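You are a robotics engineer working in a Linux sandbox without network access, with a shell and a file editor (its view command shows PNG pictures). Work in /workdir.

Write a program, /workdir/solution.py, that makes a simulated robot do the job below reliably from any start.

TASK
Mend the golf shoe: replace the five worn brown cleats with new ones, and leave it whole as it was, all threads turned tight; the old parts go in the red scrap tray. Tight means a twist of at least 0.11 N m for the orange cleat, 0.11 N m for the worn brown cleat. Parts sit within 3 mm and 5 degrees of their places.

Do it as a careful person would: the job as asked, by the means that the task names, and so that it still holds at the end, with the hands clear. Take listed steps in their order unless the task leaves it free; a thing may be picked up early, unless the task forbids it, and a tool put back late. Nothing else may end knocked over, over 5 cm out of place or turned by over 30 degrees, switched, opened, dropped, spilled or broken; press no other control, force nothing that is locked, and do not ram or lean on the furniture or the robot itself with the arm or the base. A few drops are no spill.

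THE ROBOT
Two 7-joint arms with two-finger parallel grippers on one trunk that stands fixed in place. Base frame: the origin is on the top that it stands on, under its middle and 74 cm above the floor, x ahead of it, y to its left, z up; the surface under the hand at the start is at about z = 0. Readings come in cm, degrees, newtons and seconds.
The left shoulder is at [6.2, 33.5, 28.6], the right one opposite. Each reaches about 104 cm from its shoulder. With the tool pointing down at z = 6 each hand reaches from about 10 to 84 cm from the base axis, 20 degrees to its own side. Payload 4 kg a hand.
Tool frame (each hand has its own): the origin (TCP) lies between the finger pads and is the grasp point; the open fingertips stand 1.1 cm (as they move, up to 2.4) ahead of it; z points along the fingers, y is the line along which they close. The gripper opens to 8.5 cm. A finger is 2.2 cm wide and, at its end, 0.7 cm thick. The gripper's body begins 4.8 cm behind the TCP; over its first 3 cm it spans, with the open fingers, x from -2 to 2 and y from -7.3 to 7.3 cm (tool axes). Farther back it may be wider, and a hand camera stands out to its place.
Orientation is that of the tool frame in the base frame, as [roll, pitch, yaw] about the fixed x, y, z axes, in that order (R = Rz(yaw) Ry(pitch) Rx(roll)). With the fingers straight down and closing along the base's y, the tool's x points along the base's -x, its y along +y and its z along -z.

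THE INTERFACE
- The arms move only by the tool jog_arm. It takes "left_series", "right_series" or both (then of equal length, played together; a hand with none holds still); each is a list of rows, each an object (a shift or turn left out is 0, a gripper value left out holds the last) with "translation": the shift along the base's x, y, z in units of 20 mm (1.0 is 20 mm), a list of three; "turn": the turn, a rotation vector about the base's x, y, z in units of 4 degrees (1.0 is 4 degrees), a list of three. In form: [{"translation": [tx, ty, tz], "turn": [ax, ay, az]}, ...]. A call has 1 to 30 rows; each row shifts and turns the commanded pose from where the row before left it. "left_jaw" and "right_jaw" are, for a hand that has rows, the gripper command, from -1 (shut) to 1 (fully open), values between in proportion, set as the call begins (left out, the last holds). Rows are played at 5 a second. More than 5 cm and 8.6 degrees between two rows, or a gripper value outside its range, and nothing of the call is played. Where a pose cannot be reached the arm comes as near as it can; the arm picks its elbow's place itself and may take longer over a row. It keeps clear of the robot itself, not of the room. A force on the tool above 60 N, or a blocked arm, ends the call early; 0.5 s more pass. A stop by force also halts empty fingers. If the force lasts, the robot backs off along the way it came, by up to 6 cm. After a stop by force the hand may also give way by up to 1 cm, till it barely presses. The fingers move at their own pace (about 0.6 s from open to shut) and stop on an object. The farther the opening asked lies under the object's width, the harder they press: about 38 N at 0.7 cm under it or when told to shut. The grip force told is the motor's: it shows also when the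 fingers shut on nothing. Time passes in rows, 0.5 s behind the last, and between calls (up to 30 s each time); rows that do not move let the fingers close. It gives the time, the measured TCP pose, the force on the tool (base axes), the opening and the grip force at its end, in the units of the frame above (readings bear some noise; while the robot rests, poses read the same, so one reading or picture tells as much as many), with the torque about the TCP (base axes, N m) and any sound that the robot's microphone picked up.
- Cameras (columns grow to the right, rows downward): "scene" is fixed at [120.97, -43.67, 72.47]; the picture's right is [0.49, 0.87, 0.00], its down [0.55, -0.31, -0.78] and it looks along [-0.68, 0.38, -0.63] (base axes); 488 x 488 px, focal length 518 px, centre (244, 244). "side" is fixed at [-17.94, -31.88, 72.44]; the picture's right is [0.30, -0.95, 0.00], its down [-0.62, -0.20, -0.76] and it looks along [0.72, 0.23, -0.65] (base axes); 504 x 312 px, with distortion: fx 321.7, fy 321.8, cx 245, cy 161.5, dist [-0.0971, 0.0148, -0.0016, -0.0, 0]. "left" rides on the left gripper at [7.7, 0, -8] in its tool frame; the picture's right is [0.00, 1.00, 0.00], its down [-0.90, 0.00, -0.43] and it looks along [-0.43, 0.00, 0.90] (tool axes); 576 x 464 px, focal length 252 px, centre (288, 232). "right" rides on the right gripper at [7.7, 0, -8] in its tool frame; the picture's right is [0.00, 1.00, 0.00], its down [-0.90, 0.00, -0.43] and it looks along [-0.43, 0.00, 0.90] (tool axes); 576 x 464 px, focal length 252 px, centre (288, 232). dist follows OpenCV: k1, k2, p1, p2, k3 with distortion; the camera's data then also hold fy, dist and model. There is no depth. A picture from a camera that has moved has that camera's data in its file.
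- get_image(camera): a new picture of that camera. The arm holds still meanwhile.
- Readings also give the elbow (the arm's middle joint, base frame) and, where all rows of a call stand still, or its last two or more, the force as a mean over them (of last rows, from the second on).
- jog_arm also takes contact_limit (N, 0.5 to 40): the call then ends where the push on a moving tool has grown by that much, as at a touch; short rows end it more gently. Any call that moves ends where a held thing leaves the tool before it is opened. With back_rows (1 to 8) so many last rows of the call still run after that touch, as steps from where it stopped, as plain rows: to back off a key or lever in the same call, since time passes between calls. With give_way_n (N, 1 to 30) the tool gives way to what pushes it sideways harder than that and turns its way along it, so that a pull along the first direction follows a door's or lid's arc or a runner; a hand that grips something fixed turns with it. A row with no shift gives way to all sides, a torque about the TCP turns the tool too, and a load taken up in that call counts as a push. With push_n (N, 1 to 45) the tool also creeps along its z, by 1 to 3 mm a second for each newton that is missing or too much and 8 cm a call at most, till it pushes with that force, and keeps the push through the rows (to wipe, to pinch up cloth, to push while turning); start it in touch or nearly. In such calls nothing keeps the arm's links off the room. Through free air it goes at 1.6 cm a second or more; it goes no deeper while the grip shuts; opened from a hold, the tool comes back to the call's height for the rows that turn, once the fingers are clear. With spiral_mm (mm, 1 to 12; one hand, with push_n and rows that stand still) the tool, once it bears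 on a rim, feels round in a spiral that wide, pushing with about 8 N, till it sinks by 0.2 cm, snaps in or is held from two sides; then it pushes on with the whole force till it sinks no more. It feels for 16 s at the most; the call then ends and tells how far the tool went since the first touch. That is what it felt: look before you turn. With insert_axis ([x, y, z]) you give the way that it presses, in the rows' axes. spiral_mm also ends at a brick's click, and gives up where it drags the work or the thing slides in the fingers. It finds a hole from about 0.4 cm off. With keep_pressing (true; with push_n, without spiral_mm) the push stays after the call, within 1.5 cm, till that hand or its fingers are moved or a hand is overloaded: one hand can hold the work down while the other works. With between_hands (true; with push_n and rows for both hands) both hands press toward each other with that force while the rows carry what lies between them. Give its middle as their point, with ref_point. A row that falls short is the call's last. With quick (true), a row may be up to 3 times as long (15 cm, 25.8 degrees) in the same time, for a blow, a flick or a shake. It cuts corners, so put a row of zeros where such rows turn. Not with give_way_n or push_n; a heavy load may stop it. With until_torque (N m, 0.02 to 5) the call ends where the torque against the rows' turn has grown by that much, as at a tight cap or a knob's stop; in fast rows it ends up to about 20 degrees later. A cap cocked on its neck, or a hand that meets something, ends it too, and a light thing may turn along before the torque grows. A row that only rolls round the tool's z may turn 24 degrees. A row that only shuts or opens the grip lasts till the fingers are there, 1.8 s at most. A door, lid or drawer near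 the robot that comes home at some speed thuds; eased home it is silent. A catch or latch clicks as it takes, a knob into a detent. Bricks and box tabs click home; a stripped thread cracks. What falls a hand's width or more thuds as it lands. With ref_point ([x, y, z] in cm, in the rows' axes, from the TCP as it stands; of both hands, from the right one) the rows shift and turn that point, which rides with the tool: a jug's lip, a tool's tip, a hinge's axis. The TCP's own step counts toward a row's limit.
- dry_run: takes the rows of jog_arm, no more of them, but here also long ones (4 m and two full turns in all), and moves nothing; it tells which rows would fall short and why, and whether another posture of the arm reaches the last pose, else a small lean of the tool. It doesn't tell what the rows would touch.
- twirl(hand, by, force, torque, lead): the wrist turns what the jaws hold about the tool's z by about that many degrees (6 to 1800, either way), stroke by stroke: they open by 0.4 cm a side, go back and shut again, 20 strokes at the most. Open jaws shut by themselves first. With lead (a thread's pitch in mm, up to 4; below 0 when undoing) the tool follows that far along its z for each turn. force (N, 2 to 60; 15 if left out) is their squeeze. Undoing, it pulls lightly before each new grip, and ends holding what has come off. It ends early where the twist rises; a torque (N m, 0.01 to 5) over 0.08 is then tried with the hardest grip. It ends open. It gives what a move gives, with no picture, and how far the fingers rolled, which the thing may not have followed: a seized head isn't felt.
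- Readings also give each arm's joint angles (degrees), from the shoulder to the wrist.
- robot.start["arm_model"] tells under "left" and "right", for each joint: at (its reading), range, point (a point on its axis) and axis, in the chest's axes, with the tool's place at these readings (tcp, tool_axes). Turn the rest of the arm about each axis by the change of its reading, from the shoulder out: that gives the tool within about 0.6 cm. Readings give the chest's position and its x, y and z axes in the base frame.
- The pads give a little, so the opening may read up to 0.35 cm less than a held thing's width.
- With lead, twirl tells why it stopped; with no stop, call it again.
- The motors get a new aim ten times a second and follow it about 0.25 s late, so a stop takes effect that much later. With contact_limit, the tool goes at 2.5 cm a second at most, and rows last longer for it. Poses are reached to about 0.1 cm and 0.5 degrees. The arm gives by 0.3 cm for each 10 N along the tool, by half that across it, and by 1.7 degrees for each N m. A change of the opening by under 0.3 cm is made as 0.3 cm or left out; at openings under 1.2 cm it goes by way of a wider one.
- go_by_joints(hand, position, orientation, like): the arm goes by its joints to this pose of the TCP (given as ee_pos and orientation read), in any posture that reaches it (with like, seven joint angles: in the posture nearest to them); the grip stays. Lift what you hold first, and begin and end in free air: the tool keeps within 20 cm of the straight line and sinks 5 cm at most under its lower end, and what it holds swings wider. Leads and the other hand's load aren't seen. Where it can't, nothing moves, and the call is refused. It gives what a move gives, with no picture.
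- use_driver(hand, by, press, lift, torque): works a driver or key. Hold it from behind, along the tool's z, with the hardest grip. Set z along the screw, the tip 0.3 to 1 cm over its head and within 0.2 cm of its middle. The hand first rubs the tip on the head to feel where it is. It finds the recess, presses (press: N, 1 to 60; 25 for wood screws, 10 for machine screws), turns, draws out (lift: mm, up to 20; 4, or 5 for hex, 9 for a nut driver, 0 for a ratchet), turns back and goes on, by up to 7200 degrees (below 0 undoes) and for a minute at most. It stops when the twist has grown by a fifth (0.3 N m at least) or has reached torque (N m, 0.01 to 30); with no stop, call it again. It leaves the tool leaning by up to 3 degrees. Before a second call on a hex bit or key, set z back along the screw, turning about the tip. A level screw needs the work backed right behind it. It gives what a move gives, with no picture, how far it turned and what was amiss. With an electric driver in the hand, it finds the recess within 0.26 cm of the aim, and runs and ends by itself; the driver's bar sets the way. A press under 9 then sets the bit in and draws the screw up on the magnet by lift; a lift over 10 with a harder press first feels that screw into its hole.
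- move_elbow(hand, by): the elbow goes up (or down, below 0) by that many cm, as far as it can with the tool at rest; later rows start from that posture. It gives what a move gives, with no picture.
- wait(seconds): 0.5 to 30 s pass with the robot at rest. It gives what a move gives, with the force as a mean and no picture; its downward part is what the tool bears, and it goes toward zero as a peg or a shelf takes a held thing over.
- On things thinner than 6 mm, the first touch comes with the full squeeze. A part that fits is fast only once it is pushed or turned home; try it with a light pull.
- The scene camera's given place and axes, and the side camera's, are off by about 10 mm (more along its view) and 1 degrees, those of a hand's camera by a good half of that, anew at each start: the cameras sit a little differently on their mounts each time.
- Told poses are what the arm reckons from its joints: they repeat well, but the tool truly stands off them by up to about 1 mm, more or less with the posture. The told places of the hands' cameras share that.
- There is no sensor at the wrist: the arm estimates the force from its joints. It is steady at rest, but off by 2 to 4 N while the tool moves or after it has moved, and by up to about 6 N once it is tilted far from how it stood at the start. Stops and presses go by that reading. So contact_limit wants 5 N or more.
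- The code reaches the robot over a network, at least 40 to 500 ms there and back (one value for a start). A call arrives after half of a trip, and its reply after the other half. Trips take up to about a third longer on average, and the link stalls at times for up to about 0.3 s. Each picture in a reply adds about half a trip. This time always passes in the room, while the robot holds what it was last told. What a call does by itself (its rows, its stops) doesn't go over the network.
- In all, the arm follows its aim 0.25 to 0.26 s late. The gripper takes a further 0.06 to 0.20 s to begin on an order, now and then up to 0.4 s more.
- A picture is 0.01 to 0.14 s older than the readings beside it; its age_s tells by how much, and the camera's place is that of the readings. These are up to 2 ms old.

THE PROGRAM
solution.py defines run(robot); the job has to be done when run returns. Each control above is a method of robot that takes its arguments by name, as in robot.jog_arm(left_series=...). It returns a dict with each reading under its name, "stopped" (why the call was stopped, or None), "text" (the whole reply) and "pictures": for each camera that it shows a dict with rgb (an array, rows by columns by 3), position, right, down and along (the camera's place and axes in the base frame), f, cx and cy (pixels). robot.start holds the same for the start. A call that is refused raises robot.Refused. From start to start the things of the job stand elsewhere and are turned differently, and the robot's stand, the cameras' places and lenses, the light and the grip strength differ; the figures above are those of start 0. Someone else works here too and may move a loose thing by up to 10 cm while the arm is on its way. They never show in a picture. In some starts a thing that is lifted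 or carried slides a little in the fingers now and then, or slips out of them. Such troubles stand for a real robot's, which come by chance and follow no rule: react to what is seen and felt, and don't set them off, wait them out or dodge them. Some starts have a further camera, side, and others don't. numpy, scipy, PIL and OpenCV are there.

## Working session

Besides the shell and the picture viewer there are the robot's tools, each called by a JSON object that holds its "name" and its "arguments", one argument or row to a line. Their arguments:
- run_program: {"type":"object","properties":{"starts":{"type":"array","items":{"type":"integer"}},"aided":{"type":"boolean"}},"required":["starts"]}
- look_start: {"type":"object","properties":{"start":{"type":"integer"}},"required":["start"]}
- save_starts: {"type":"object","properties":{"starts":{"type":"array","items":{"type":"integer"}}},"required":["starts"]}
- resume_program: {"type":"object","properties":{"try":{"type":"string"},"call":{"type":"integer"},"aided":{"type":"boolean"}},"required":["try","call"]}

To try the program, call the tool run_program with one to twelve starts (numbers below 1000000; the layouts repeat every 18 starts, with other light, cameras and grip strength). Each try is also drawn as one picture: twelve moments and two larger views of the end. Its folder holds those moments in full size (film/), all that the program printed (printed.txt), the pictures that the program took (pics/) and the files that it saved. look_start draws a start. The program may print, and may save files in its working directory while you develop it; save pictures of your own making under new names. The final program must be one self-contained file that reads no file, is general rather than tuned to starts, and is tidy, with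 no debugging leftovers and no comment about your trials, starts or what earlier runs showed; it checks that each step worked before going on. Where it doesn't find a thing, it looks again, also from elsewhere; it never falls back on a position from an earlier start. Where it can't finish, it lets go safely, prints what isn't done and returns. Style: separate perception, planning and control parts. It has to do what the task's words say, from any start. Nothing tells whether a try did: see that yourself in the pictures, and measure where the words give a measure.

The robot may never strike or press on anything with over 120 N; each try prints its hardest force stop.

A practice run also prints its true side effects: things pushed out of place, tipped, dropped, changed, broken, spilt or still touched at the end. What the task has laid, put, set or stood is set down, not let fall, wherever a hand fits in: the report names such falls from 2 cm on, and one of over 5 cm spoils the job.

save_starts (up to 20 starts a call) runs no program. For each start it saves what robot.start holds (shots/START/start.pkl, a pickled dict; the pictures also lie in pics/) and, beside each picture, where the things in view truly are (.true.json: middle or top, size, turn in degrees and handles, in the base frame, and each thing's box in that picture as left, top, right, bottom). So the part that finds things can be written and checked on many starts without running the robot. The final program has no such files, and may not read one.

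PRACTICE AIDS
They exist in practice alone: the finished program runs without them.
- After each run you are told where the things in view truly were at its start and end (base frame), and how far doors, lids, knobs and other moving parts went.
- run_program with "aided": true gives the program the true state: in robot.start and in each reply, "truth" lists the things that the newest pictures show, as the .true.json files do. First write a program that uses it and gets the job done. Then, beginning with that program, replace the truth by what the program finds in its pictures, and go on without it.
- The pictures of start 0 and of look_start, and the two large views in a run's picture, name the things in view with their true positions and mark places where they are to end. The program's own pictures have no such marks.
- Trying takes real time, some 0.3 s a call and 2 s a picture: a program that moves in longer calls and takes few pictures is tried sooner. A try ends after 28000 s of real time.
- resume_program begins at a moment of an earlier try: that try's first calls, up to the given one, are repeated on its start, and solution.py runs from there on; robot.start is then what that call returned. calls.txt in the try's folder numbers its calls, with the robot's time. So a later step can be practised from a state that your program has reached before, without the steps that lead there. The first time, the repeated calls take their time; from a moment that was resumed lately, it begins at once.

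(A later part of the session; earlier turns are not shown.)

```bash
cd /workdir; ls; ls dev tmp; wc -l dev/*.py; cat dev/p1_common.py
```

```text
dev
pics
runs
shots
solution.py
start0
tmp
dev:
base.py
e1.py
e2.py
e3.py
e4.py
e5.py
e6.py
e7.py
e8.py
e9.py
p1_common.py
p2_views.py
p3_cleats.py
p4_space.py
p5_layout.py
p6_arm.py

tmp:
a.png
b.png
cal.pkl
common.py
m_left0.png
m_left1.png
m_left2.png
m_right0.png
m_right1.png
m_right2.png
m_scene0.png
m_scene1.png
m_scene2.png
mont.py
mp.py
rect.py
t1.py
t2.py
t3.py
t4.py
t5.py
t6.py
truth.py
   43 dev/base.py
   19 dev/e1.py
   37 dev/e2.py
   16 dev/e3.py
    6 dev/e4.py
   14 dev/e5.py
   19 dev/e6.py
   28 dev/e7.py
   23 dev/e8.py
   76 dev/e9.py
  154 dev/p1_common.py
  234 dev/p2_views.py
  226 dev/p3_cleats.py
  216 dev/p4_space.py
  253 dev/p5_layout.py
   91 dev/p6_arm.py
 1455 total
"""Mend a golf shoe: swap its worn brown cleats for new orange ones.

Lengths are in cm, angles in degrees, and places in the robot's base frame.
The file has four parts: the things' shapes, perception, planning and control.
"""
import functools
import itertools
from dataclasses import dataclass

import cv2
import numpy as np
from scipy.optimize import least_squares, minimize
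from scipy.spatial import ConvexHull
from scipy.spatial.transform import Rotation

# ======================================================================================
# Shapes of the things and of the hand
# ======================================================================================

UP = np.array([0.0, 0.0, 1.0])
NEW, WORN, EMPTY = "new", "worn", "empty"

# A cleat's origin is the middle of its head; its z points from the stem to the legs.
CLEAT_RADIUS = 1.25
HEAD_HALF = 0.45
STEM_RADIUS, STEM_LENGTH = 0.28, 0.45
THREAD_TURN, THREAD_LEAD = 270.0, 0.4
# A leg's sections (z, inner radius, outer radius, half width); a worn leg lacks the last.
LEG = [(-0.29, 0.64, 1.18, 0.34), (0.19, 0.64, 1.18, 0.28), (0.45, 0.8, 1.2, 0.08)]
# The stem, the disc and the hub, each as two circles (radius, z).
BODY = [[(STEM_RADIUS, -0.9), (STEM_RADIUS, -0.4)], [(1.09, -0.36), (1.09, -0.29)], [(0.75, -0.29), (0.53, 0.26)]]

# The shoe's origin is on the table under the middle of its sole; its x points to the toe.
SOLE_HEIGHT = 12.5
SOCKETS = np.array([(-11.2, -2.2), (-11.2, 2.2), (2.0, -3.1), (2.0, 3.1),
                    (7.5, -3.2), (7.5, 3.2), (12.4, 0.0)])
SOLE_HALF_WIDTHS = [(-14.5, 0.9), (-13.6, 2.9), (-11.6, 4.1), (-1.5, 4.5), (3.0, 5.3),
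                    (8.0, 5.5), (12.2, 4.1), (14.4, 2.3), (15.1, 0.7)]

TRAY_SIZE, TRAY_WALL, TRAY_FLOOR = (15.0, 12.0, 3.0), 0.5, 0.4
HOLDER_SIZE = (16.0, 10.4, 1.8)
# The leaflet's origin is the middle of its lower edge; its face leans back along y.
LEAFLET_WIDTH, LEAFLET_HEIGHT, LEAFLET_LEAN, LEAFLET_FOOT = 42.0, 26.5, 13.4, 19.3

# The hand, in its tool frame.
FINGER_TIP, FINGER_HALF_WIDTH = 2.35, 1.1
FULL_GAP, WORK_GAP = 8.5, 3.6
CAMERA_PLACE = np.array([7.7, 0.0, -8.0])
SIGHT = np.array([-0.3007, 0.0, 0.9537])  # a line of sight just clear of the fingers
WRIST_BACK, UPPER_ARM, FOREARM = 30.95, 42.08, 31.43


def unit(v):
    return np.asarray(v, float) / np.linalg.norm(v)


def wrap(angle, period=360.0):
    return (angle + period / 2) % period - period / 2


def turn_about(rotvec):
    return Rotation.from_rotvec(rotvec, degrees=True).as_matrix()


def rotation_vector(matrix):
    return Rotation.from_matrix(matrix).as_rotvec(degrees=True)


def turn_z(angle):
    c, s = np.cos(np.radians(angle)), np.sin(np.radians(angle))
    return np.array([[c, -s, 0.0], [s, c, 0.0], [0.0, 0.0, 1.0]])


def azimuth(v):
    return float(np.degrees(np.arctan2(v[1], v[0])))


def angle_between(a, b):
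    return float(np.degrees(np.arccos(np.clip(unit(a) @ unit(b), -1, 1))))


def turn_between(a, b):
    """The shortest turn that takes direction a to direction b."""
    hinge = np.cross(a, b)
    return turn_about(hinge * angle_between(a, b) / max(np.linalg.norm(hinge), 1e-9))


def corners(xs, ys, zs):
    return np.array(list(itertools.product(xs, ys, zs)), float)


def ring(radius, z, count=12):
    a = np.linspace(0, 2 * np.pi, count, endpoint=False)
    return np.c_[radius * np.cos(a), radius * np.sin(a), np.full(count, z)]


@dataclass
class Pose:
    """A place and axes; it maps points of its own frame into the base frame."""
    p: np.ndarray
    R: np.ndarray

    @staticmethod
    def flat(x, y, yaw, z=0.0):
        return Pose(np.array([x, y, z], float), turn_z(yaw))

    def __call__(self, points):
        return np.asarray(points, float) @ self.R.T + self.p

    def __matmul__(self, other):
        return Pose(self(other.p), self.R @ other.R)

    def local(self, points):
        return (np.asarray(points, float) - self.p) @ self.R

    def inverse(self):
        return Pose(-self.p @ self.R, self.R.T)

    def shifted(self, by):
        return Pose(self.p + by, self.R)

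    @property
    def axis(self):
        return self.R[:, 2]

    @property
    def yaw(self):
        return azimuth(self.R[:, 0])


class Solid:
    """A convex obstacle."""

    def __init__(self, points, margin=0.0):
        self.planes = np.unique(ConvexHull(points).equations.round(4), axis=0)
        self.planes[:, 3] -= margin
        self.middle = points.mean(0)
        self.radius = np.linalg.norm(points - self.middle, axis=1).max() + margin

    def distance(self, points):
        """Below 0 inside; outside, at most the true distance."""
        return (points @ self.planes[:, :3].T + self.planes[:, 3]).max(-1)

    def entry(self, eye, rays):
        """How far along each ray the solid begins; infinite where the ray misses it."""
        slope = rays @ self.planes[:, :3].T
        reach = -(self.planes[:, :3] @ eye + self.planes[:, 3]) / np.where(slope == 0, 1e-9, slope)
        first, last = np.where(slope < 0, reach, 0).max(-1), np.where(slope >= 0, reach, np.inf).min(-1)
        return np.where(first < last, first, np.inf)


class Trouble(Exception):
    """A step did not work."""
```

```bash
cd /workdir; cat dev/p2_views.py
```

```text
# ======================================================================================
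# Perception
# ======================================================================================

TABLE_COLOUR = np.array([96.0, 120.0, 148.0], np.float32)


def ramp(x, low, high):
    return np.clip((x - low) / (high - low), 0, 1)


def balance(rgb):
    """Takes out a camera's colour cast and exposure by the blue of the table."""
    image = rgb.astype(np.float32)
    sample = image[::3, ::3].reshape(-1, 3) + 1
    sample = sample[(sample[:, 1] > 45) & (sample[:, 2] > sample[:, 1])]
    if len(sample) < 400:
        return image
    blueness = np.log(sample[:, 2] / sample[:, 0])
    table = sample[blueness > max(0.17, 0.65 * np.percentile(blueness, 90))]
    return image * (TABLE_COLOUR / np.median(table, axis=0)) if len(table) > 400 else image


def colour_map(image, name):
    """How much each pixel has of a named colour, from 0 to 1."""
    r, g, b = cv2.split(image)
    warmth, redness, yellowness = (r - b) / (r + b + 20), (r - g) / (r + g + 20), (g - b) / (r + 10)
    if name == "white":
        return ramp(np.minimum(r, g), 125, 165) * ramp(abs(warmth), 0.2, 0.12)
    if name == "blue":
        return ramp(warmth, -0.09, -0.15) * ramp(b, 70, 100) * ramp(b, 215, 185)
    if name == "red":
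        return ramp(redness, 0.2, 0.35) * ramp(yellowness, 0.13, 0.08)
    if name == "orange":
        return ramp(warmth, 0.15, 0.45) * ramp(redness, 0.12, 0.22) * (1 - colour_map(image, "red"))
    if name == "brown":
        return ramp(warmth, 0.04, 0.12) * ramp(redness, 0.24, 0.15) * ramp(b, 170, 120)
    if name == "black":
        return ramp(warmth, -0.13, -0.07) * ramp(warmth, 0.45, 0.15) * ramp(np.maximum(r, b), 120, 75)
    raise ValueError(name)


def hand_parts(gap):
    """The hand as convex parts, each a set of points in the tool frame."""
    inner, tip = gap / 2, FINGER_TIP - 1.25 * ramp(gap, 3.0, FULL_GAP) ** 2
    width = (-FINGER_HALF_WIDTH, FINGER_HALF_WIDTH)
    parts = []
    for side in (-1, 1):
        mirror = np.array([1, side, 1])
        parts.append(corners(width, (inner, inner + 0.75), (tip - 3.8, tip)) * mirror)
        parts.append(corners(width, (inner + 0.7, inner + 1.4), (tip - 3.8, tip - 0.7)) * mirror)
        parts.append(np.r_[corners((-1.9, 1.9), (inner, inner + 2.4), [tip - 3.9]),
                           corners((-1.9, 1.9), (0.6, max(6.6, inner + 3.1)), (-7.5, -9.3))] * mirror)
    parts.append(corners((-2, 2), (-3.8, 3.8), (-10, -4.8)))
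    parts.append(np.r_[ring(3.9, -10), ring(3.9, -26)])
    parts.append(corners((-5.7, -3), (-1.6, 1.6), (-12.5, -8.7)))
    parts.append(np.r_[corners((6.3, 9.8), (-1.4, 1.4), (-12, -8.3)), corners([3.5], (-1, 1), [-13.2])])
    parts.append(corners((3.5, 8.0), (-4.7, 4.7), (-17.8, -14)))
    return parts


def in_sight(solids, eye, points, allowance=0.7):
    """For each point, whether no solid begins more than the allowance in front of it."""
    span = np.linalg.norm(points - eye, axis=-1)
    rays = (points - eye) / span[..., None]
    return np.min([solid.entry(eye, rays) for solid in solids] + [span], axis=0) > span - allowance


class Mount:
    """How a camera truly sits against its told place: a shift and a turn in its own axes."""

    def __init__(self):
        self.error = np.zeros(6)
        self.known = False

    def correction(self):
        return Pose(self.error[:3], turn_about(self.error[3:]))


class View:
    """A picture with its camera. Those of a hand's camera also know the tool and the fingers."""

    def __init__(self, picture, mount=None, tool=None, gap=None):
        self.image = balance(picture["rgb"])
        self.height, self.width = self.image.shape[:2]
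        axes = np.column_stack([picture[k] for k in ("right", "down", "along")])
        self.told = Pose(np.array(picture["position"], float), Rotation.from_matrix(axes).as_matrix())
        self.focal = np.array([picture["f"], picture.get("fy", picture["f"])], float)
        self.centre = np.array([picture["cx"], picture["cy"]], float) - 0.5
        self.distortion = np.array(picture.get("dist", np.zeros(5)), float)
        self.mount, self.tool, self.gap = mount or Mount(), tool, gap
        self.maps = {}
        self.update()

    def update(self):
        """Follows a new estimate of the mount."""
        self.camera = self.told @ self.mount.correction()
        hidden = np.zeros((self.height, self.width), np.uint8)
        if self.tool is not None:
            for part in hand_parts(self.gap)[:7]:
                outline = cv2.convexHull(np.int32(self.project(self.tool(part))))
                cv2.fillConvexPoly(hidden, outline, 1)
            hidden = cv2.dilate(hidden, np.ones((5, 5) if self.mount.known else (31, 31)))
        self.free = 1 - hidden.astype(np.float32)

    def colour(self, name):
        if name not in self.maps:
            self.maps[name] = colour_map(self.image, name)
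        return self.maps[name]

    def project(self, points, camera=None):
        q = (camera or self.camera).local(points)
        xy = np.clip(q[..., :2] / np.maximum(q[..., 2:], 1e-3), -20, 20)
        if self.distortion.any():
            k1, k2, p1, p2, k3 = self.distortion
            x, y = xy[..., 0], xy[..., 1]
            r2 = np.minimum(x * x + y * y, 2.0)
            gain = 1 + r2 * (k1 + r2 * (k2 + r2 * k3))
            xy = np.stack([x * gain + 2 * p1 * x * y + p2 * (r2 + 2 * x * x),
                           y * gain + 2 * p2 * x * y + p1 * (r2 + 2 * y * y)], -1)
        return xy * self.focal + self.centre

    def scale(self, point):
        """Pixels to the cm at a point."""
        return self.focal[0] / max(self.camera.local(point)[2], 1e-3)

    def sample(self, image, points):
        uv = self.project(points).astype(np.float32)
        rows = uv.reshape(-1, uv.shape[-2] if uv.ndim > 1 else 1, 2)
        return cv2.remap(image, rows, None, cv2.INTER_LINEAR).reshape(uv.shape[:-1])

    def sees(self, points, solids=()):
        """1 for the points in the picture that neither the fingers nor the solids hide, else 0."""
        return self.sample(self.free, points) * in_sight(solids, self.camera.p, points)


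# ---- Large things: found by templates of where their colour is and is not -------------

@dataclass
class Template:
    colour: str
    points: np.ndarray
    weights: np.ndarray
    period: float


def flat_template(colour, outline, z, period, spots=()):
    """A flat top: its colour within the outline, but not just outside it or at the spots."""
    grid = corners(np.arange(-18, 18.1, 0.5), np.arange(-9, 9.1, 0.5), [z])
    depth = np.array([cv2.pointPolygonTest(np.float32(outline), (x, y), True) for x, y, _ in grid])
    to_spot = np.array([min((np.hypot(*(q[:2] - s)) for s in spots), default=9) for q in grid])
    groups = [((depth > 0.1) & (to_spot > 1.6), 1.0), ((depth < -0.1) & (depth > -1.7), -0.5 if len(spots) else -1.0),
              (to_spot < 1.0, -0.5)]
    weights = sum(weight * inside / max(inside.sum(), 1) for inside, weight in groups)
    return Template(colour, grid[weights != 0], weights[weights != 0], period)


def rectangle(size):
    return np.array([(-1, -1), (1, -1), (1, 1), (-1, 1)]) * size[:2] / 2


def leaflet_template():
    """The white face, and what is not white: beside it, in front of it and over it."""
    half = LEAFLET_WIDTH / 2

    def on_face(xs, zs):
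        points = corners(xs, [0], zs)
        points[:, 1] = points[:, 2] * LEAFLET_LEAN / LEAFLET_HEIGHT
        return points

    across, levels = np.arange(1 - half, half, 1.0), [0.7, 3, 9, 16, 23, 25.7]
    groups = [(on_face(across, levels[:2]), 0.5), (on_face(across, levels[2:]), 0.5),
              (on_face([-half - 2.5, -half - 1, half + 1, half + 2.5], levels[:4]), -0.35),
              (corners(across, [-2.0, -0.8], [0]), -0.45), (on_face(across, [28.0]), -0.2)]
    return Template("white", np.vstack([g for g, _ in groups]),
                    np.concatenate([np.full(len(g), w / len(g)) for g, w in groups]), 360)


SOLE_OUTLINE = SOLE_HALF_WIDTHS + [(x, -y) for x, y in SOLE_HALF_WIDTHS[::-1]]
SHOE = flat_template("white", SOLE_OUTLINE, SOLE_HEIGHT + 0.2, 360, SOCKETS)
TRAY = flat_template("red", rectangle(TRAY_SIZE), TRAY_SIZE[2] - 0.5, 180)
HOLDER = flat_template("white", rectangle(HOLDER_SIZE), HOLDER_SIZE[2], 180)
LEAFLET = leaflet_template()


def evidence(views, colour, points, solids=()):
    """From -0.5 where the views lack the colour to 0.5 where they all have it; 0 if unseen."""
    total, count = 0.0, 0.0
    for view in views:
        seen = view.sees(points, solids)
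        total = total + seen * (view.sample(view.colour(colour), points) - 0.5)
        count = count + seen
    return total / np.maximum(count, 1)


def agreement(view, template, pose, solids=()):
    """The share of the template that the view shows, and how well that share fits."""
    points, inside = pose(template.points), template.weights > 0
    seen = view.sees(points, solids) * abs(template.weights)
    share = min(seen[part].sum() / abs(template.weights[part]).sum() for part in (inside, ~inside))
    return share, 2 * evidence([view], template.colour, points, solids) @ template.weights / max(seen.sum(), 1e-6)


def locate(views, template, around, within, solids=(), step=0.75):
    """Where the template fits the views best, and how well (1 is perfect)."""
    margin = np.linalg.norm(template.points[:, :2], axis=1).max()
    pad, reach = int(margin / step) + 2, int(within / step)
    line = np.arange(-reach - pad, reach + pad + 1) * step
    x, y = np.meshgrid(around[0] + line, around[1] + line)
    levels = {z: np.float32(evidence(views, template.colour, np.dstack([x, y, np.full_like(x, z)]), solids))
              for z in np.unique(template.points[:, 2])}
    best = (-1.0, None)
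    for yaw in np.arange(0, template.period, 6.0):
        cells = np.int32(np.round((template.points @ turn_z(yaw).T)[:, :2] / step)) + pad
        score = 0
        for z, level in levels.items():
            here = template.points[:, 2] == z
            kernel = np.zeros((2 * pad + 1, 2 * pad + 1), np.float32)
            np.add.at(kernel, (cells[here, 1], cells[here, 0]), template.weights[here])
            score = score + cv2.matchTemplate(level, kernel, cv2.TM_CCORR)
        _, top, _, (i, j) = cv2.minMaxLoc(score)
        if top > best[0]:
            best = (top, np.array([x[0, i + pad], y[j + pad, 0], yaw]))

    def misfit(guess):
        points = Pose.flat(*guess)(template.points)
        return -float(evidence(views, template.colour, points, solids) @ template.weights)

    simplex = best[1] + np.r_[np.zeros((1, 3)), np.diag([0.6, 0.6, 3.0])]
    fit = minimize(misfit, best[1], method="Nelder-Mead",
                   options={"initial_simplex": simplex, "xatol": 0.03, "fatol": 1e-4})
    return Pose.flat(*fit.x), -fit.fun
```

```bash
cd /workdir; cat dev/p3_cleats.py
```

```text
# ---- Cleats: found by drawing them and comparing the drawing with the pictures --------

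@functools.lru_cache(None)
def cleat_parts(kind):
    """The stem, the disc, the hub and the six legs, as convex sets of points."""
    leg = np.vstack([corners((inner, outer), (-half, half), [z]) for z, inner, outer, half in
                     (LEG if kind == NEW else LEG[:2] + LEG[1:2])])
    body = [np.vstack([ring(radius, z, 18) for radius, z in part]) for part in BODY]
    return body + [leg @ turn_z(60 * k).T for k in range(6)]


class Patch:
    """The part of a view around a cleat, in two layers: its legs' colour and its whole shape."""
    SIZE, HALF, FINE = 56, 2.3, 3

    def __init__(self, view, centre, kind, solids=()):
        self.view, self.kind = view, kind
        self.frame = Pose(centre, look_along(centre - view.camera.p))
        line = ((np.arange(self.SIZE) + 0.5) / self.SIZE * 2 - 1) * self.HALF
        x, y = np.meshgrid(line, line)
        points = self.frame(np.dstack([x, y, np.zeros_like(x)]))
        colour = lambda name: view.sample(view.colour(name), points)
        self.weight = view.sample(view.free, points) * ramp(np.hypot(x, y), self.HALF, self.HALF - 0.4)
        self.shown = cv2.erode(np.float32(in_sight(solids, view.camera.p, points, 0.4)), np.ones((3, 3)))
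        if kind == NEW:
            self.layers = np.dstack([colour("orange"), np.minimum(colour("orange") + colour("black"), 1)])
            dark_ground = cv2.dilate(np.float32(colour("black") > 0.5) * (np.hypot(x, y) > 1.9), np.ones((15, 15)))
            self.weights = np.dstack([self.weight, 0.7 * self.weight * (1 - dark_ground)])
        else:
            self.layers, self.weights = colour("brown")[..., None], self.weight[..., None]
        self.layers = self.soften(self.layers)
        self.points, self.eye = points, self.frame.local(view.camera.p)

    @staticmethod
    def soften(layers, blur=0.8):
        return cv2.GaussianBlur(np.float32(layers), (0, 0), blur).reshape(layers.shape)

    def draw(self, pose):
        parts = [self.frame.local(pose(part)) for part in cleat_parts(self.kind)]
        crown = sorted(range(2, 9), key=lambda i: -parts[i][:, 2].mean())
        order = [0, 1] + crown if pose.local(self.view.camera.p)[2] > LEG[0][0] else crown + [1, 0]
        size = self.SIZE * self.FINE
        canvas = np.zeros((size, size, 2), np.uint8)
        for i in order:
            flat = parts[i][:, :2] / (1 - parts[i][:, 2:] / self.eye[2])
            outline = cv2.convexHull(np.int32(((flat / self.HALF + 1) * size / 2 - 0.5) * 16))
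            cv2.fillConvexPoly(canvas, outline, (255 if i > 2 else 0, 255), shift=4)
        drawing = cv2.resize(canvas, (self.SIZE, self.SIZE), interpolation=cv2.INTER_AREA) / np.float32(255)
        drawing = self.soften(drawing if self.kind == NEW else drawing[..., 1:])
        return np.maximum(drawing * self.shown[..., None], np.minimum(drawing, self.layers))

    def misfit(self, pose):
        return ((self.draw(pose) - self.layers) * self.weights).ravel()

    def match(self, pose):
        """1 if the cleat is seen just there, 0 if nothing like it is."""
        drawn, seen = self.draw(pose) * self.weights, self.layers * self.weights
        return float((2 * (drawn * seen).sum((0, 1)) / (1 + (drawn ** 2 + seen ** 2).sum((0, 1)))).min())

    def middle(self):
        """The middle of what has the cleat's colours, and its area in square cm."""
        mass = (self.layers * self.weights).max(-1)
        return (mass[..., None] * self.points).sum((0, 1)) / max(mass.sum(), 1e-6), mass.mean() * 4 * self.HALF ** 2


def look_along(direction):
    """Axes whose z is the direction."""
    z = unit(direction)
    x = unit(np.cross(z, np.eye(3)[np.argmin(abs(z))]))
    return np.column_stack([x, np.cross(z, x), z])


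def fit_cleat(patches, guess, leeway=(1, 1, 1, 30, 30), axes=np.eye(3), rounds=10):
    """Moves the guess till it fits; the leeway is for shifts along the axes and turns about their x and y."""
    steps = np.array([0.04, 0.04, 0.04, 2.0, 2.0, 2.0])
    stiffness = 1.5 * steps / np.r_[leeway, 100]

    def pose_of(x):
        d = x * steps
        return Pose(guess.p + axes @ d[:3], turn_about(axes @ (d[3], d[4], 0)) @ guess.R @ turn_z(d[5]))

    def residuals(x):
        return np.concatenate([patch.misfit(pose_of(x)) for patch in patches] + [x * stiffness])

    x, now = np.zeros(6), residuals(np.zeros(6))
    for _ in range(rounds):
        slopes = np.column_stack([(residuals(x + e) - residuals(x - e)) / 2 for e in np.eye(6)])
        step = np.linalg.solve(slopes.T @ slopes + 0.01 * np.eye(6), -slopes.T @ now)
        tried = min(((x + k * step, residuals(x + k * step)) for k in (0.5, 1, 2)), key=lambda t: t[1] @ t[1])
        if tried[1] @ tried[1] > 0.997 * (now @ now):
            break
        x, now = tried
    return pose_of(x), float(now @ now)


def squared_misfit(patches, pose):
    return sum(np.sum(patch.misfit(pose) ** 2) for patch in patches)


def best_fit(patches, guesses, keep=2, **options):
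    """Fits the most promising guesses; gives the best pose and its worst match."""
    promising = sorted(guesses, key=lambda g: squared_misfit(patches, g))[:keep]
    pose, _ = min((fit_cleat(patches, g, **options) for g in promising), key=lambda fit: fit[1])
    return pose, min(patch.match(pose) for patch in patches)


def spins(centre, axis):
    return [Pose(centre, look_along(axis) @ turn_z(spin)) for spin in (0, 15, 30, 45)]


def centred_patch(view, centre, kind, solids=()):
    """A patch whose middle has been moved across the line of sight onto the cleat's colours."""
    patch = Patch(view, centre, kind, solids)
    for _ in range(3):
        middle, area = patch.middle()
        if area < 0.3:
            break
        patch = Patch(view, middle, kind, solids)
    return patch


def triangulate(patches):
    """The point nearest to the patches' lines of sight."""
    flatten = [np.eye(3) - np.outer(p.frame.axis, p.frame.axis) + 1e-3 * np.eye(3) for p in patches]
    return np.linalg.solve(sum(flatten), sum(f @ p.frame.p for f, p in zip(flatten, patches)))


def find_cleat(views, near, kind, solids):
    """The pose of a loose cleat, however it lies, from views from different sides; and its match."""
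    centre = triangulate([centred_patch(view, near, kind) for view in views])
    axes = [UP, -UP] + [turn_z(bearing) @ turn_about([0, lean, 0]) @ UP
                        for lean in (27, 58, 90, 125, 155) for bearing in range(0, 360, 30)]
    patches = [Patch(view, centre, kind, solids) for view in views]
    guesses = [min(spins(centre, axis), key=lambda g: squared_misfit(patches, g)) for axis in axes]
    pose, _ = best_fit(patches, guesses, 10)
    pose, match = best_fit([Patch(view, pose.p, kind, solids) for view in views], [pose])
    if abs(pose.axis[2]) > np.cos(np.radians(11)):
        pose = Pose(pose.p, turn_between(pose.axis, UP * np.sign(pose.axis[2])) @ pose.R)
    return pose, match


def find_again(view, cleat, kind, solids=(), rise=0.03):
    """A cleat that lies as before, at about the same height and place; and its match."""
    guesses = [g for d in np.r_[ring(0.4, 0, 6), np.zeros((1, 3))] for g in spins(cleat.p + d, cleat.axis)]
    return best_fit([Patch(view, cleat.p, kind, solids)], guesses, leeway=(1, 1, rise, 2, 2))


def find_in_hand(view, expected):
    """A new cleat's pose in the tool frame, and its match."""
    tool = view.tool
    patch = Patch(view, tool(expected.p), NEW)
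    for angles, leeway in ((range(-20, 21, 10), 0.1), (range(-180, 180, 15), 0.5)):
        axes = [turn_about([0, angle, 0]) @ unit(expected.axis * (1, 0, 1)) for angle in angles]
        guesses = [tool @ g for axis in axes for g in spins(expected.p * (1, 0, 1), axis)]
        pose, match = best_fit([patch], guesses, 3, leeway=(2 * leeway, 0.05, leeway, 1, 30), axes=tool.R)
        if match > 0.93:
            break
    return tool.inverse() @ pose, match


def spot_cleats(view, kind, low, high, z, step=0.25):
    """Places at height z, between two corners, where the view shows something like a cleat."""
    x, y = np.meshgrid(np.arange(low[0], high[0], step), np.arange(low[1], high[1], step))
    points = np.dstack([x, y, np.full_like(x, z)])
    u, v = np.meshgrid(*[np.arange(-10, 11) * step] * 2)
    disc, rim = np.hypot(u, v) < 1.2, abs(np.hypot(u, v) - 2.15) < 0.3
    mean = lambda layer, part: cv2.filter2D(layer, -1, np.float32(part / part.sum()))
    colour = lambda name: view.sample(view.colour(name) * view.free, points)
    if kind == WORN:
        brown = colour("brown")
        score = mean(brown, disc) - 1.5 * mean(brown, rim) - 3 * mean(colour("orange"), disc) - 0.15
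    else:
        orange, dark = colour("orange"), colour("black") * (1 - colour("brown"))
        sides = [mean(dark, rim & (u * dx + v * dy > 1.5)) for dx, dy, _ in ring(1, 0, 8)]
        lone = mean(dark + orange, disc) - np.max(sides, axis=0) - 0.25
        score = np.maximum(1.6 * (mean(orange, disc) - mean(orange, rim)), lone * (mean(view.sample(view.free, points), rim) > 0.99))
    score = cv2.GaussianBlur(np.float32(score), (0, 0), 1.5)
    peaks = (score > 0.22) & (score >= cv2.dilate(score, np.uint8(np.hypot(u, v) < 2.1)))
    return [p for p in points[peaks] if is_plain(view, p)]


def is_plain(view, point):
    """Whether the view is near and steep enough to show a cleat at the point."""
    return view.scale(point) > 3.5 and angle_between(view.camera.p - point, UP) < 65


def socket_state(views, socket):
    """What a socket holds, or None if no view shows it."""
    points, amounts = socket + np.r_[ring(0.85, 0.5, 18), ring(1.0, 0.5, 18)], []
    for view in views:
        if view.sample(view.free, points).mean() > 0.7:
            amounts.append([view.sample(view.colour(name), points).mean() for name in ("orange", "brown", "white")])
    return (NEW, WORN, EMPTY)[int(np.argmax(np.mean(amounts, axis=0) * (1.5, 1, 1)))] if amounts else None


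def calibrate(views, shoe):
    """Finds the camera's mount and the shoe's pose from the cleats on the sole; gives that pose and the misfit."""
    mount, seats = views[0].mount, np.c_[SOCKETS, np.full(len(SOCKETS), SOLE_HEIGHT + HEAD_HALF)]
    sightings = []
    for view, seat in itertools.product(views, seats):
        centre = shoe(seat)
        if view.sample(view.free, centre + ring(1.5, 0)).min() > 0.5 and angle_between(view.camera.p - centre, UP) < 62:
            patch = max((centred_patch(view, centre, kind) for kind in (NEW, WORN)),
                        key=lambda p: (p.layers[..., 0] * p.weight).sum())
            across = look_along(patch.frame.axis)
            pose, match = best_fit([patch], spins(patch.frame.p, UP), 1, leeway=(1, 1, 0.02, 0.3, 0.3), axes=across)
            if match > 0.85:
                sightings.append((view, seat, view.project(pose.p)))
    if len(sightings) < 10:
        raise Trouble("too few cleats seen on the sole")

    def pixel_errors(x):
        correction, sole = Pose(x[:3], turn_about(x[3:6])), Pose.flat(*x[6:])
        return np.array([view.project(sole(seat), view.told @ correction) - pixel for view, seat, pixel in sightings])

    def residuals(x):
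        return np.r_[pixel_errors(x).ravel() / 0.5, x[:3] / 0.6, x[3:6] / 0.7, x[9] / 0.1]

    first = np.r_[mount.error, shoe.p[:2], shoe.yaw, 0]
    x = least_squares(residuals, least_squares(residuals, first).x, loss="soft_l1").x
    mount.error, mount.known = x[:6], True
    for view in views:
        view.update()
    return Pose.flat(*x[6:]), float(np.median(np.linalg.norm(pixel_errors(x), axis=1)))
```

```bash
cd /workdir; cat dev/p4_space.py
```

```text
# ======================================================================================
# Planning
# ======================================================================================

def shoe_solids(shoe):
    outline = np.array(SOLE_OUTLINE)
    level = lambda scale, shift, z: np.c_[outline * scale + (shift, 0), np.full(len(outline), z)]
    body = np.r_[level(1, 0, SOLE_HEIGHT - 0.1), level(1, 0, 9.0), level((0.72, 0.88), -3.8, 5.5)]
    return [Solid(shoe(body), 0.1),
            Solid(shoe(corners((-13, 3.8), (-4.3, 4.3), (0, 7))), 0.1),
            Solid(shoe(corners((-13, 5.5), (-5.6, 5.6), (-1, 0.3)))),
            Solid(shoe(corners((-19.5, -13), (-2.4, 2.4), (0, 10.4))), 0.2)]


def leaflet_solids(leaflet):
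    across = (-LEAFLET_WIDTH / 2, LEAFLET_WIDTH / 2)
    return [Solid(leaflet(np.r_[corners(across, (0, LEAFLET_FOOT), [0]),
                                corners(across, (LEAFLET_LEAN, LEAFLET_LEAN + 1), [LEAFLET_HEIGHT])]), 0.4)]


def holder_solids(holder):
    x, y = np.array(HOLDER_SIZE[:2]) / 2 + 0.1
    return [Solid(holder(corners((-x, x), (-y, y), (0, HOLDER_SIZE[2]))))]


def tray_solids(tray):
    x, y = np.array(TRAY_SIZE[:2]) / 2 + 0.1
    wall, high = TRAY_WALL + 0.2, (0, TRAY_SIZE[2])
    walls = [corners((s * x, s * (x - wall)), (-y, y), high) for s in (-1, 1)]
    walls += [corners((-x, x), (s * y, s * (y - wall)), high) for s in (-1, 1)]
    return [Solid(tray(points)) for points in walls + [corners((-x, x), (-y, y), (0, TRAY_FLOOR))]]


def robot_solids(shoulders):
    column = lambda radius, top: np.r_[ring(radius, 0), ring(radius, top)]
    return ([Solid(column(4.9, 11)), Solid(column(3.6, 90))]
            + [Solid(column(5.5, 34) + (x, y, 0)) for x, y, _ in shoulders])


def cleat_solid(centre, margin=0.1):
    return Solid(np.r_[ring(CLEAT_RADIUS, -0.9), ring(CLEAT_RADIUS, HEAD_HALF)] + centre, margin)


@functools.lru_cache(None)
def hand_cloud(gap, loaded):
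    """Points all over the hand, and how much room each of them wants."""
    clouds, wants = [], []
    for index, part in enumerate(hand_parts(gap)):
        finger = index in (0, 1, 3, 4)
        spacing, points = 0.55 if finger else 1.4, []
        for a, b, c in part[ConvexHull(part).simplices]:
            n = int(max(np.linalg.norm([a - b, b - c, c - a], axis=1)) / spacing) + 1
            points += [(i * a + j * b + (n - i - j) * c) / n for i in range(n + 1) for j in range(n + 1 - i)]
        points = np.r_[part, points]
        _, first = np.unique(np.round(points / spacing), axis=0, return_index=True)
        clouds.append(points[np.union1d(first, np.arange(len(part)))])
        wants.append(np.full(len(clouds[-1]), 0.1 if finger else 0.4))
    if loaded:
        clouds.append(np.r_[ring(CLEAT_RADIUS, FINGER_TIP + 0.2), [(0, 0, FINGER_TIP + 0.7)]])
        wants.append(np.zeros(len(clouds[-1])))
    return np.vstack(clouds), np.concatenate(wants)


def tool_axes(heading, tilt=0.0):
    """Fingers down, the camera looking toward the heading; a positive tilt lifts the camera."""
    return turn_z(heading) @ turn_about([0, tilt, 0]) @ np.diag([-1.0, 1.0, -1.0])


def swing_and_heading(axes):
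    """Splits the tool's axes into a lean from the vertical and a heading."""
    lean = turn_between(-UP, axes[:, 2])
    return rotation_vector(lean), azimuth(-(lean.T @ axes)[:, 0])


def straight(a, b, shift=1.0, turn=5.0):
    """Poses from a (left out) to b, at most so far apart."""
    rotvec = rotation_vector(b.R @ a.R.T)
    n = max(int(np.ceil(max(np.linalg.norm(b.p - a.p) / shift, np.linalg.norm(rotvec) / turn))), 1)
    return [Pose(a.p + (b.p - a.p) * k / n, turn_about(rotvec * k / n) @ a.R) for k in range(1, n + 1)]


def about(pose, centre, rotvec, rise=0.0):
    """Poses that turn about a centre, rising evenly."""
    n = int(np.ceil(np.linalg.norm(rotvec) / 8))
    turns = [turn_about(np.asarray(rotvec, float) * k / n) for k in range(1, n + 1)]
    return [Pose(centre + R @ (pose.p - centre) + UP * rise * (k + 1) / n, R @ pose.R) for k, R in enumerate(turns)]


class Reach:
    """What an arm with its elbow up can reach."""
    NEAR, FAR = 26.0, 72.6

    def __init__(self, shoulder):
        self.shoulder = shoulder

    def wrist(self, pose):
        return pose.p - WRIST_BACK * pose.axis

    def elbow(self, pose):
        span = self.wrist(pose) - self.shoulder
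        length, way = np.linalg.norm(span), unit(span)
        along = min((length ** 2 + UPPER_ARM ** 2 - FOREARM ** 2) / (2 * length), UPPER_ARM)
        return self.shoulder + along * way + np.sqrt(UPPER_ARM ** 2 - along ** 2) * unit(UP - way[2] * way)

    def wrist_angles(self, pose):
        """The last three joints: the forearm's twist, the wrist's bend and the hand's roll."""
        forearm = unit(self.wrist(pose) - self.elbow(pose))
        across = unit(np.cross(UP, self.wrist(pose) - self.shoulder))
        hinge = pose.R.T @ np.cross(pose.axis, forearm)
        return (azimuth((pose.axis @ np.cross(across, forearm), pose.axis @ across)),
                angle_between(forearm, pose.axis), azimuth((hinge[1], -hinge[0])))

    def roll(self, pose):
        """How far the heading is from that with the camera on the far side."""
        return wrap(swing_and_heading(pose.R)[1] - azimuth(self.wrist(pose) - self.shoulder) - 180)

    def heading(self, point, roll=0.0):
        """The heading at which an upright tool over the point has this roll."""
        return azimuth(point - self.shoulder) + 180 + roll

    def slack(self, pose):
        """Roughly how many cm are left to the nearest limit, or to a straight wrist."""
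        span = self.wrist(pose) - self.shoulder
        length, (twist, bend, roll) = np.linalg.norm(span), self.wrist_angles(pose)
        return min(self.FAR - length, length - self.NEAR, np.hypot(*span[:2]) - 12, (115 - abs(azimuth(span))) / 3,
                   (110 - bend) / 3, (bend - 10) / 3, (110 - abs(twist)) / 10, (145 - abs(roll)) / 8)

    def within(self, pose):
        """The pose, shifted level if that is needed to bring it into reach."""
        span = self.wrist(pose) - self.shoulder
        length = np.clip(np.linalg.norm(span), self.NEAR, self.FAR)
        stretch = np.sqrt(max(length ** 2 - span[2] ** 2, 1)) / np.hypot(*span[:2])
        return pose.shifted((stretch - 1) * span * (1, 1, 0))

    def sweep(self, a, b):
        """Poses from a (left out) to b, round the shoulder and never through the last joint's stop."""
        def describe(pose):
            span = pose.p - self.shoulder
            return np.r_[np.hypot(*span[:2]), azimuth(span), pose.p[2], swing_and_heading(pose.R)[0], self.roll(pose)]

        first, change = describe(a), describe(b) - describe(a)
        turn = np.linalg.norm(change[3:6]) + abs(change[6] + change[1])
        n = int(max(np.linalg.norm(change[:3]) / 1.5, turn / 5)) + 1
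        poses = []
        for k in range(1, n):
            radius, bearing, z, *swing, roll = first + change * k / n
            p, lean = self.shoulder * (1, 1, 0) + turn_z(bearing) @ (radius, 0, z), turn_about(swing)
            poses.append(self.within(Pose(p, lean @ tool_axes(self.heading(p + WRIST_BACK * lean[:, 2], roll)))))
        return poses + [b]


class Space:
    """Tells how much room a hand has among the solids."""
    AMPLE = 3.0

    def __init__(self, reach, solids, gap=WORK_GAP, loaded=False, ground=0.0):
        self.reach, self.solids, self.ground = reach, solids, ground
        self.cloud, self.wants = hand_cloud(round(gap, 1), loaded)

    def room(self, pose):
        """The room to the ground, and to everything else."""
        wrist, elbow = self.reach.wrist(pose), self.reach.elbow(pose)
        arm = wrist + np.outer(np.linspace(0, 0.8, 7), elbow - wrist)
        points, wants = np.r_[pose(self.cloud), arm], np.r_[self.wants, np.full(len(arm), 5.6)]
        near = [s for s in self.solids if np.linalg.norm(s.middle - pose.p) < s.radius + 50]
        return ((points[:, 2] - wants).min() - self.ground,
                min([(s.distance(points) - wants).min() for s in near] + [self.AMPLE]))

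    def clearance(self, pose):
        return min(self.room(pose))

    def exits(self, pose, height):
        """Ways from a pose up to a height: straight up, or first backing off along the tool."""
        if pose.p[2] >= height:
            return [[pose]]
        ways = []
        for back in (0, 6, 14) if pose.axis[2] > -0.99 else (0,):
            corner = pose.shifted(-back * pose.axis)
            top = corner.shifted(UP * max(height - corner.p[2], 0))
            ways.append([pose] + [self.reach.within(p) for p in straight(pose, corner) + straight(corner, top)])
        floor = min(self.clearance(pose), 0.3) - 0.1
        return [way for way in ways if all(self.clearance(p) >= floor for p in way)][:1]

    def routes(self, start, goal):
        """Clear ways from start to goal, the lowest first; those that strain the wrist come last."""
        strained, ease = [], min(self.reach.slack(start), self.reach.slack(goal), 0) - 1
        for height in (-np.inf, 6, 11, 19, 24, 32, 40):
            for out, back in itertools.product(self.exits(start, height), self.exits(goal, height)):
                between = self.reach.sweep(out[-1], back[-1])
                floor = min(self.clearance(out[-1]), self.clearance(back[-1]), 1.2) - 0.05
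                if (floor > 0.4 or len(between) < 5 or height >= 32) and all(self.clearance(p) >= floor for p in between):
                    route = out[1:] + between + back[-2::-1]
                    if all(self.reach.slack(p) > ease for p in route):
                        yield route
                    else:
                        strained.append(route)
        yield from reversed(strained)

    def viewpoints(self, target, distance, now, others=(), steepness=0.6):
        """Poses from which the camera sees the target, the best first; others are earlier eyes."""
        rated = []
        for heading, tilt in itertools.product(range(0, 360, 20), (-35, -20, -5, 17.5, 35, 50, 65)):
            axes = tool_axes(heading, tilt)
            sight = axes @ SIGHT
            pose = Pose(target - distance * sight - axes @ CAMERA_PLACE, axes)
            slack = self.reach.slack(pose)
            if slack > 0:
                apart = min((angle_between(sight, target - eye) for eye in others), default=90)
                effort = 0.12 * abs(self.reach.roll(pose) - self.reach.roll(now)) + 0.06 * abs(self.reach.roll(pose))
                rated.append((steepness * angle_between(sight, -UP) + 4 * max(38 - apart, 0)
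                              + 4 * max(5 - slack, 0) + effort, pose))
        for _, pose in sorted(rated, key=lambda item: item[0]):
            if self.clearance(pose) > 1.0 and in_sight(self.solids, pose(CAMERA_PLACE), target + ring(1.2, 0.3, 6)).all():
                yield pose
```

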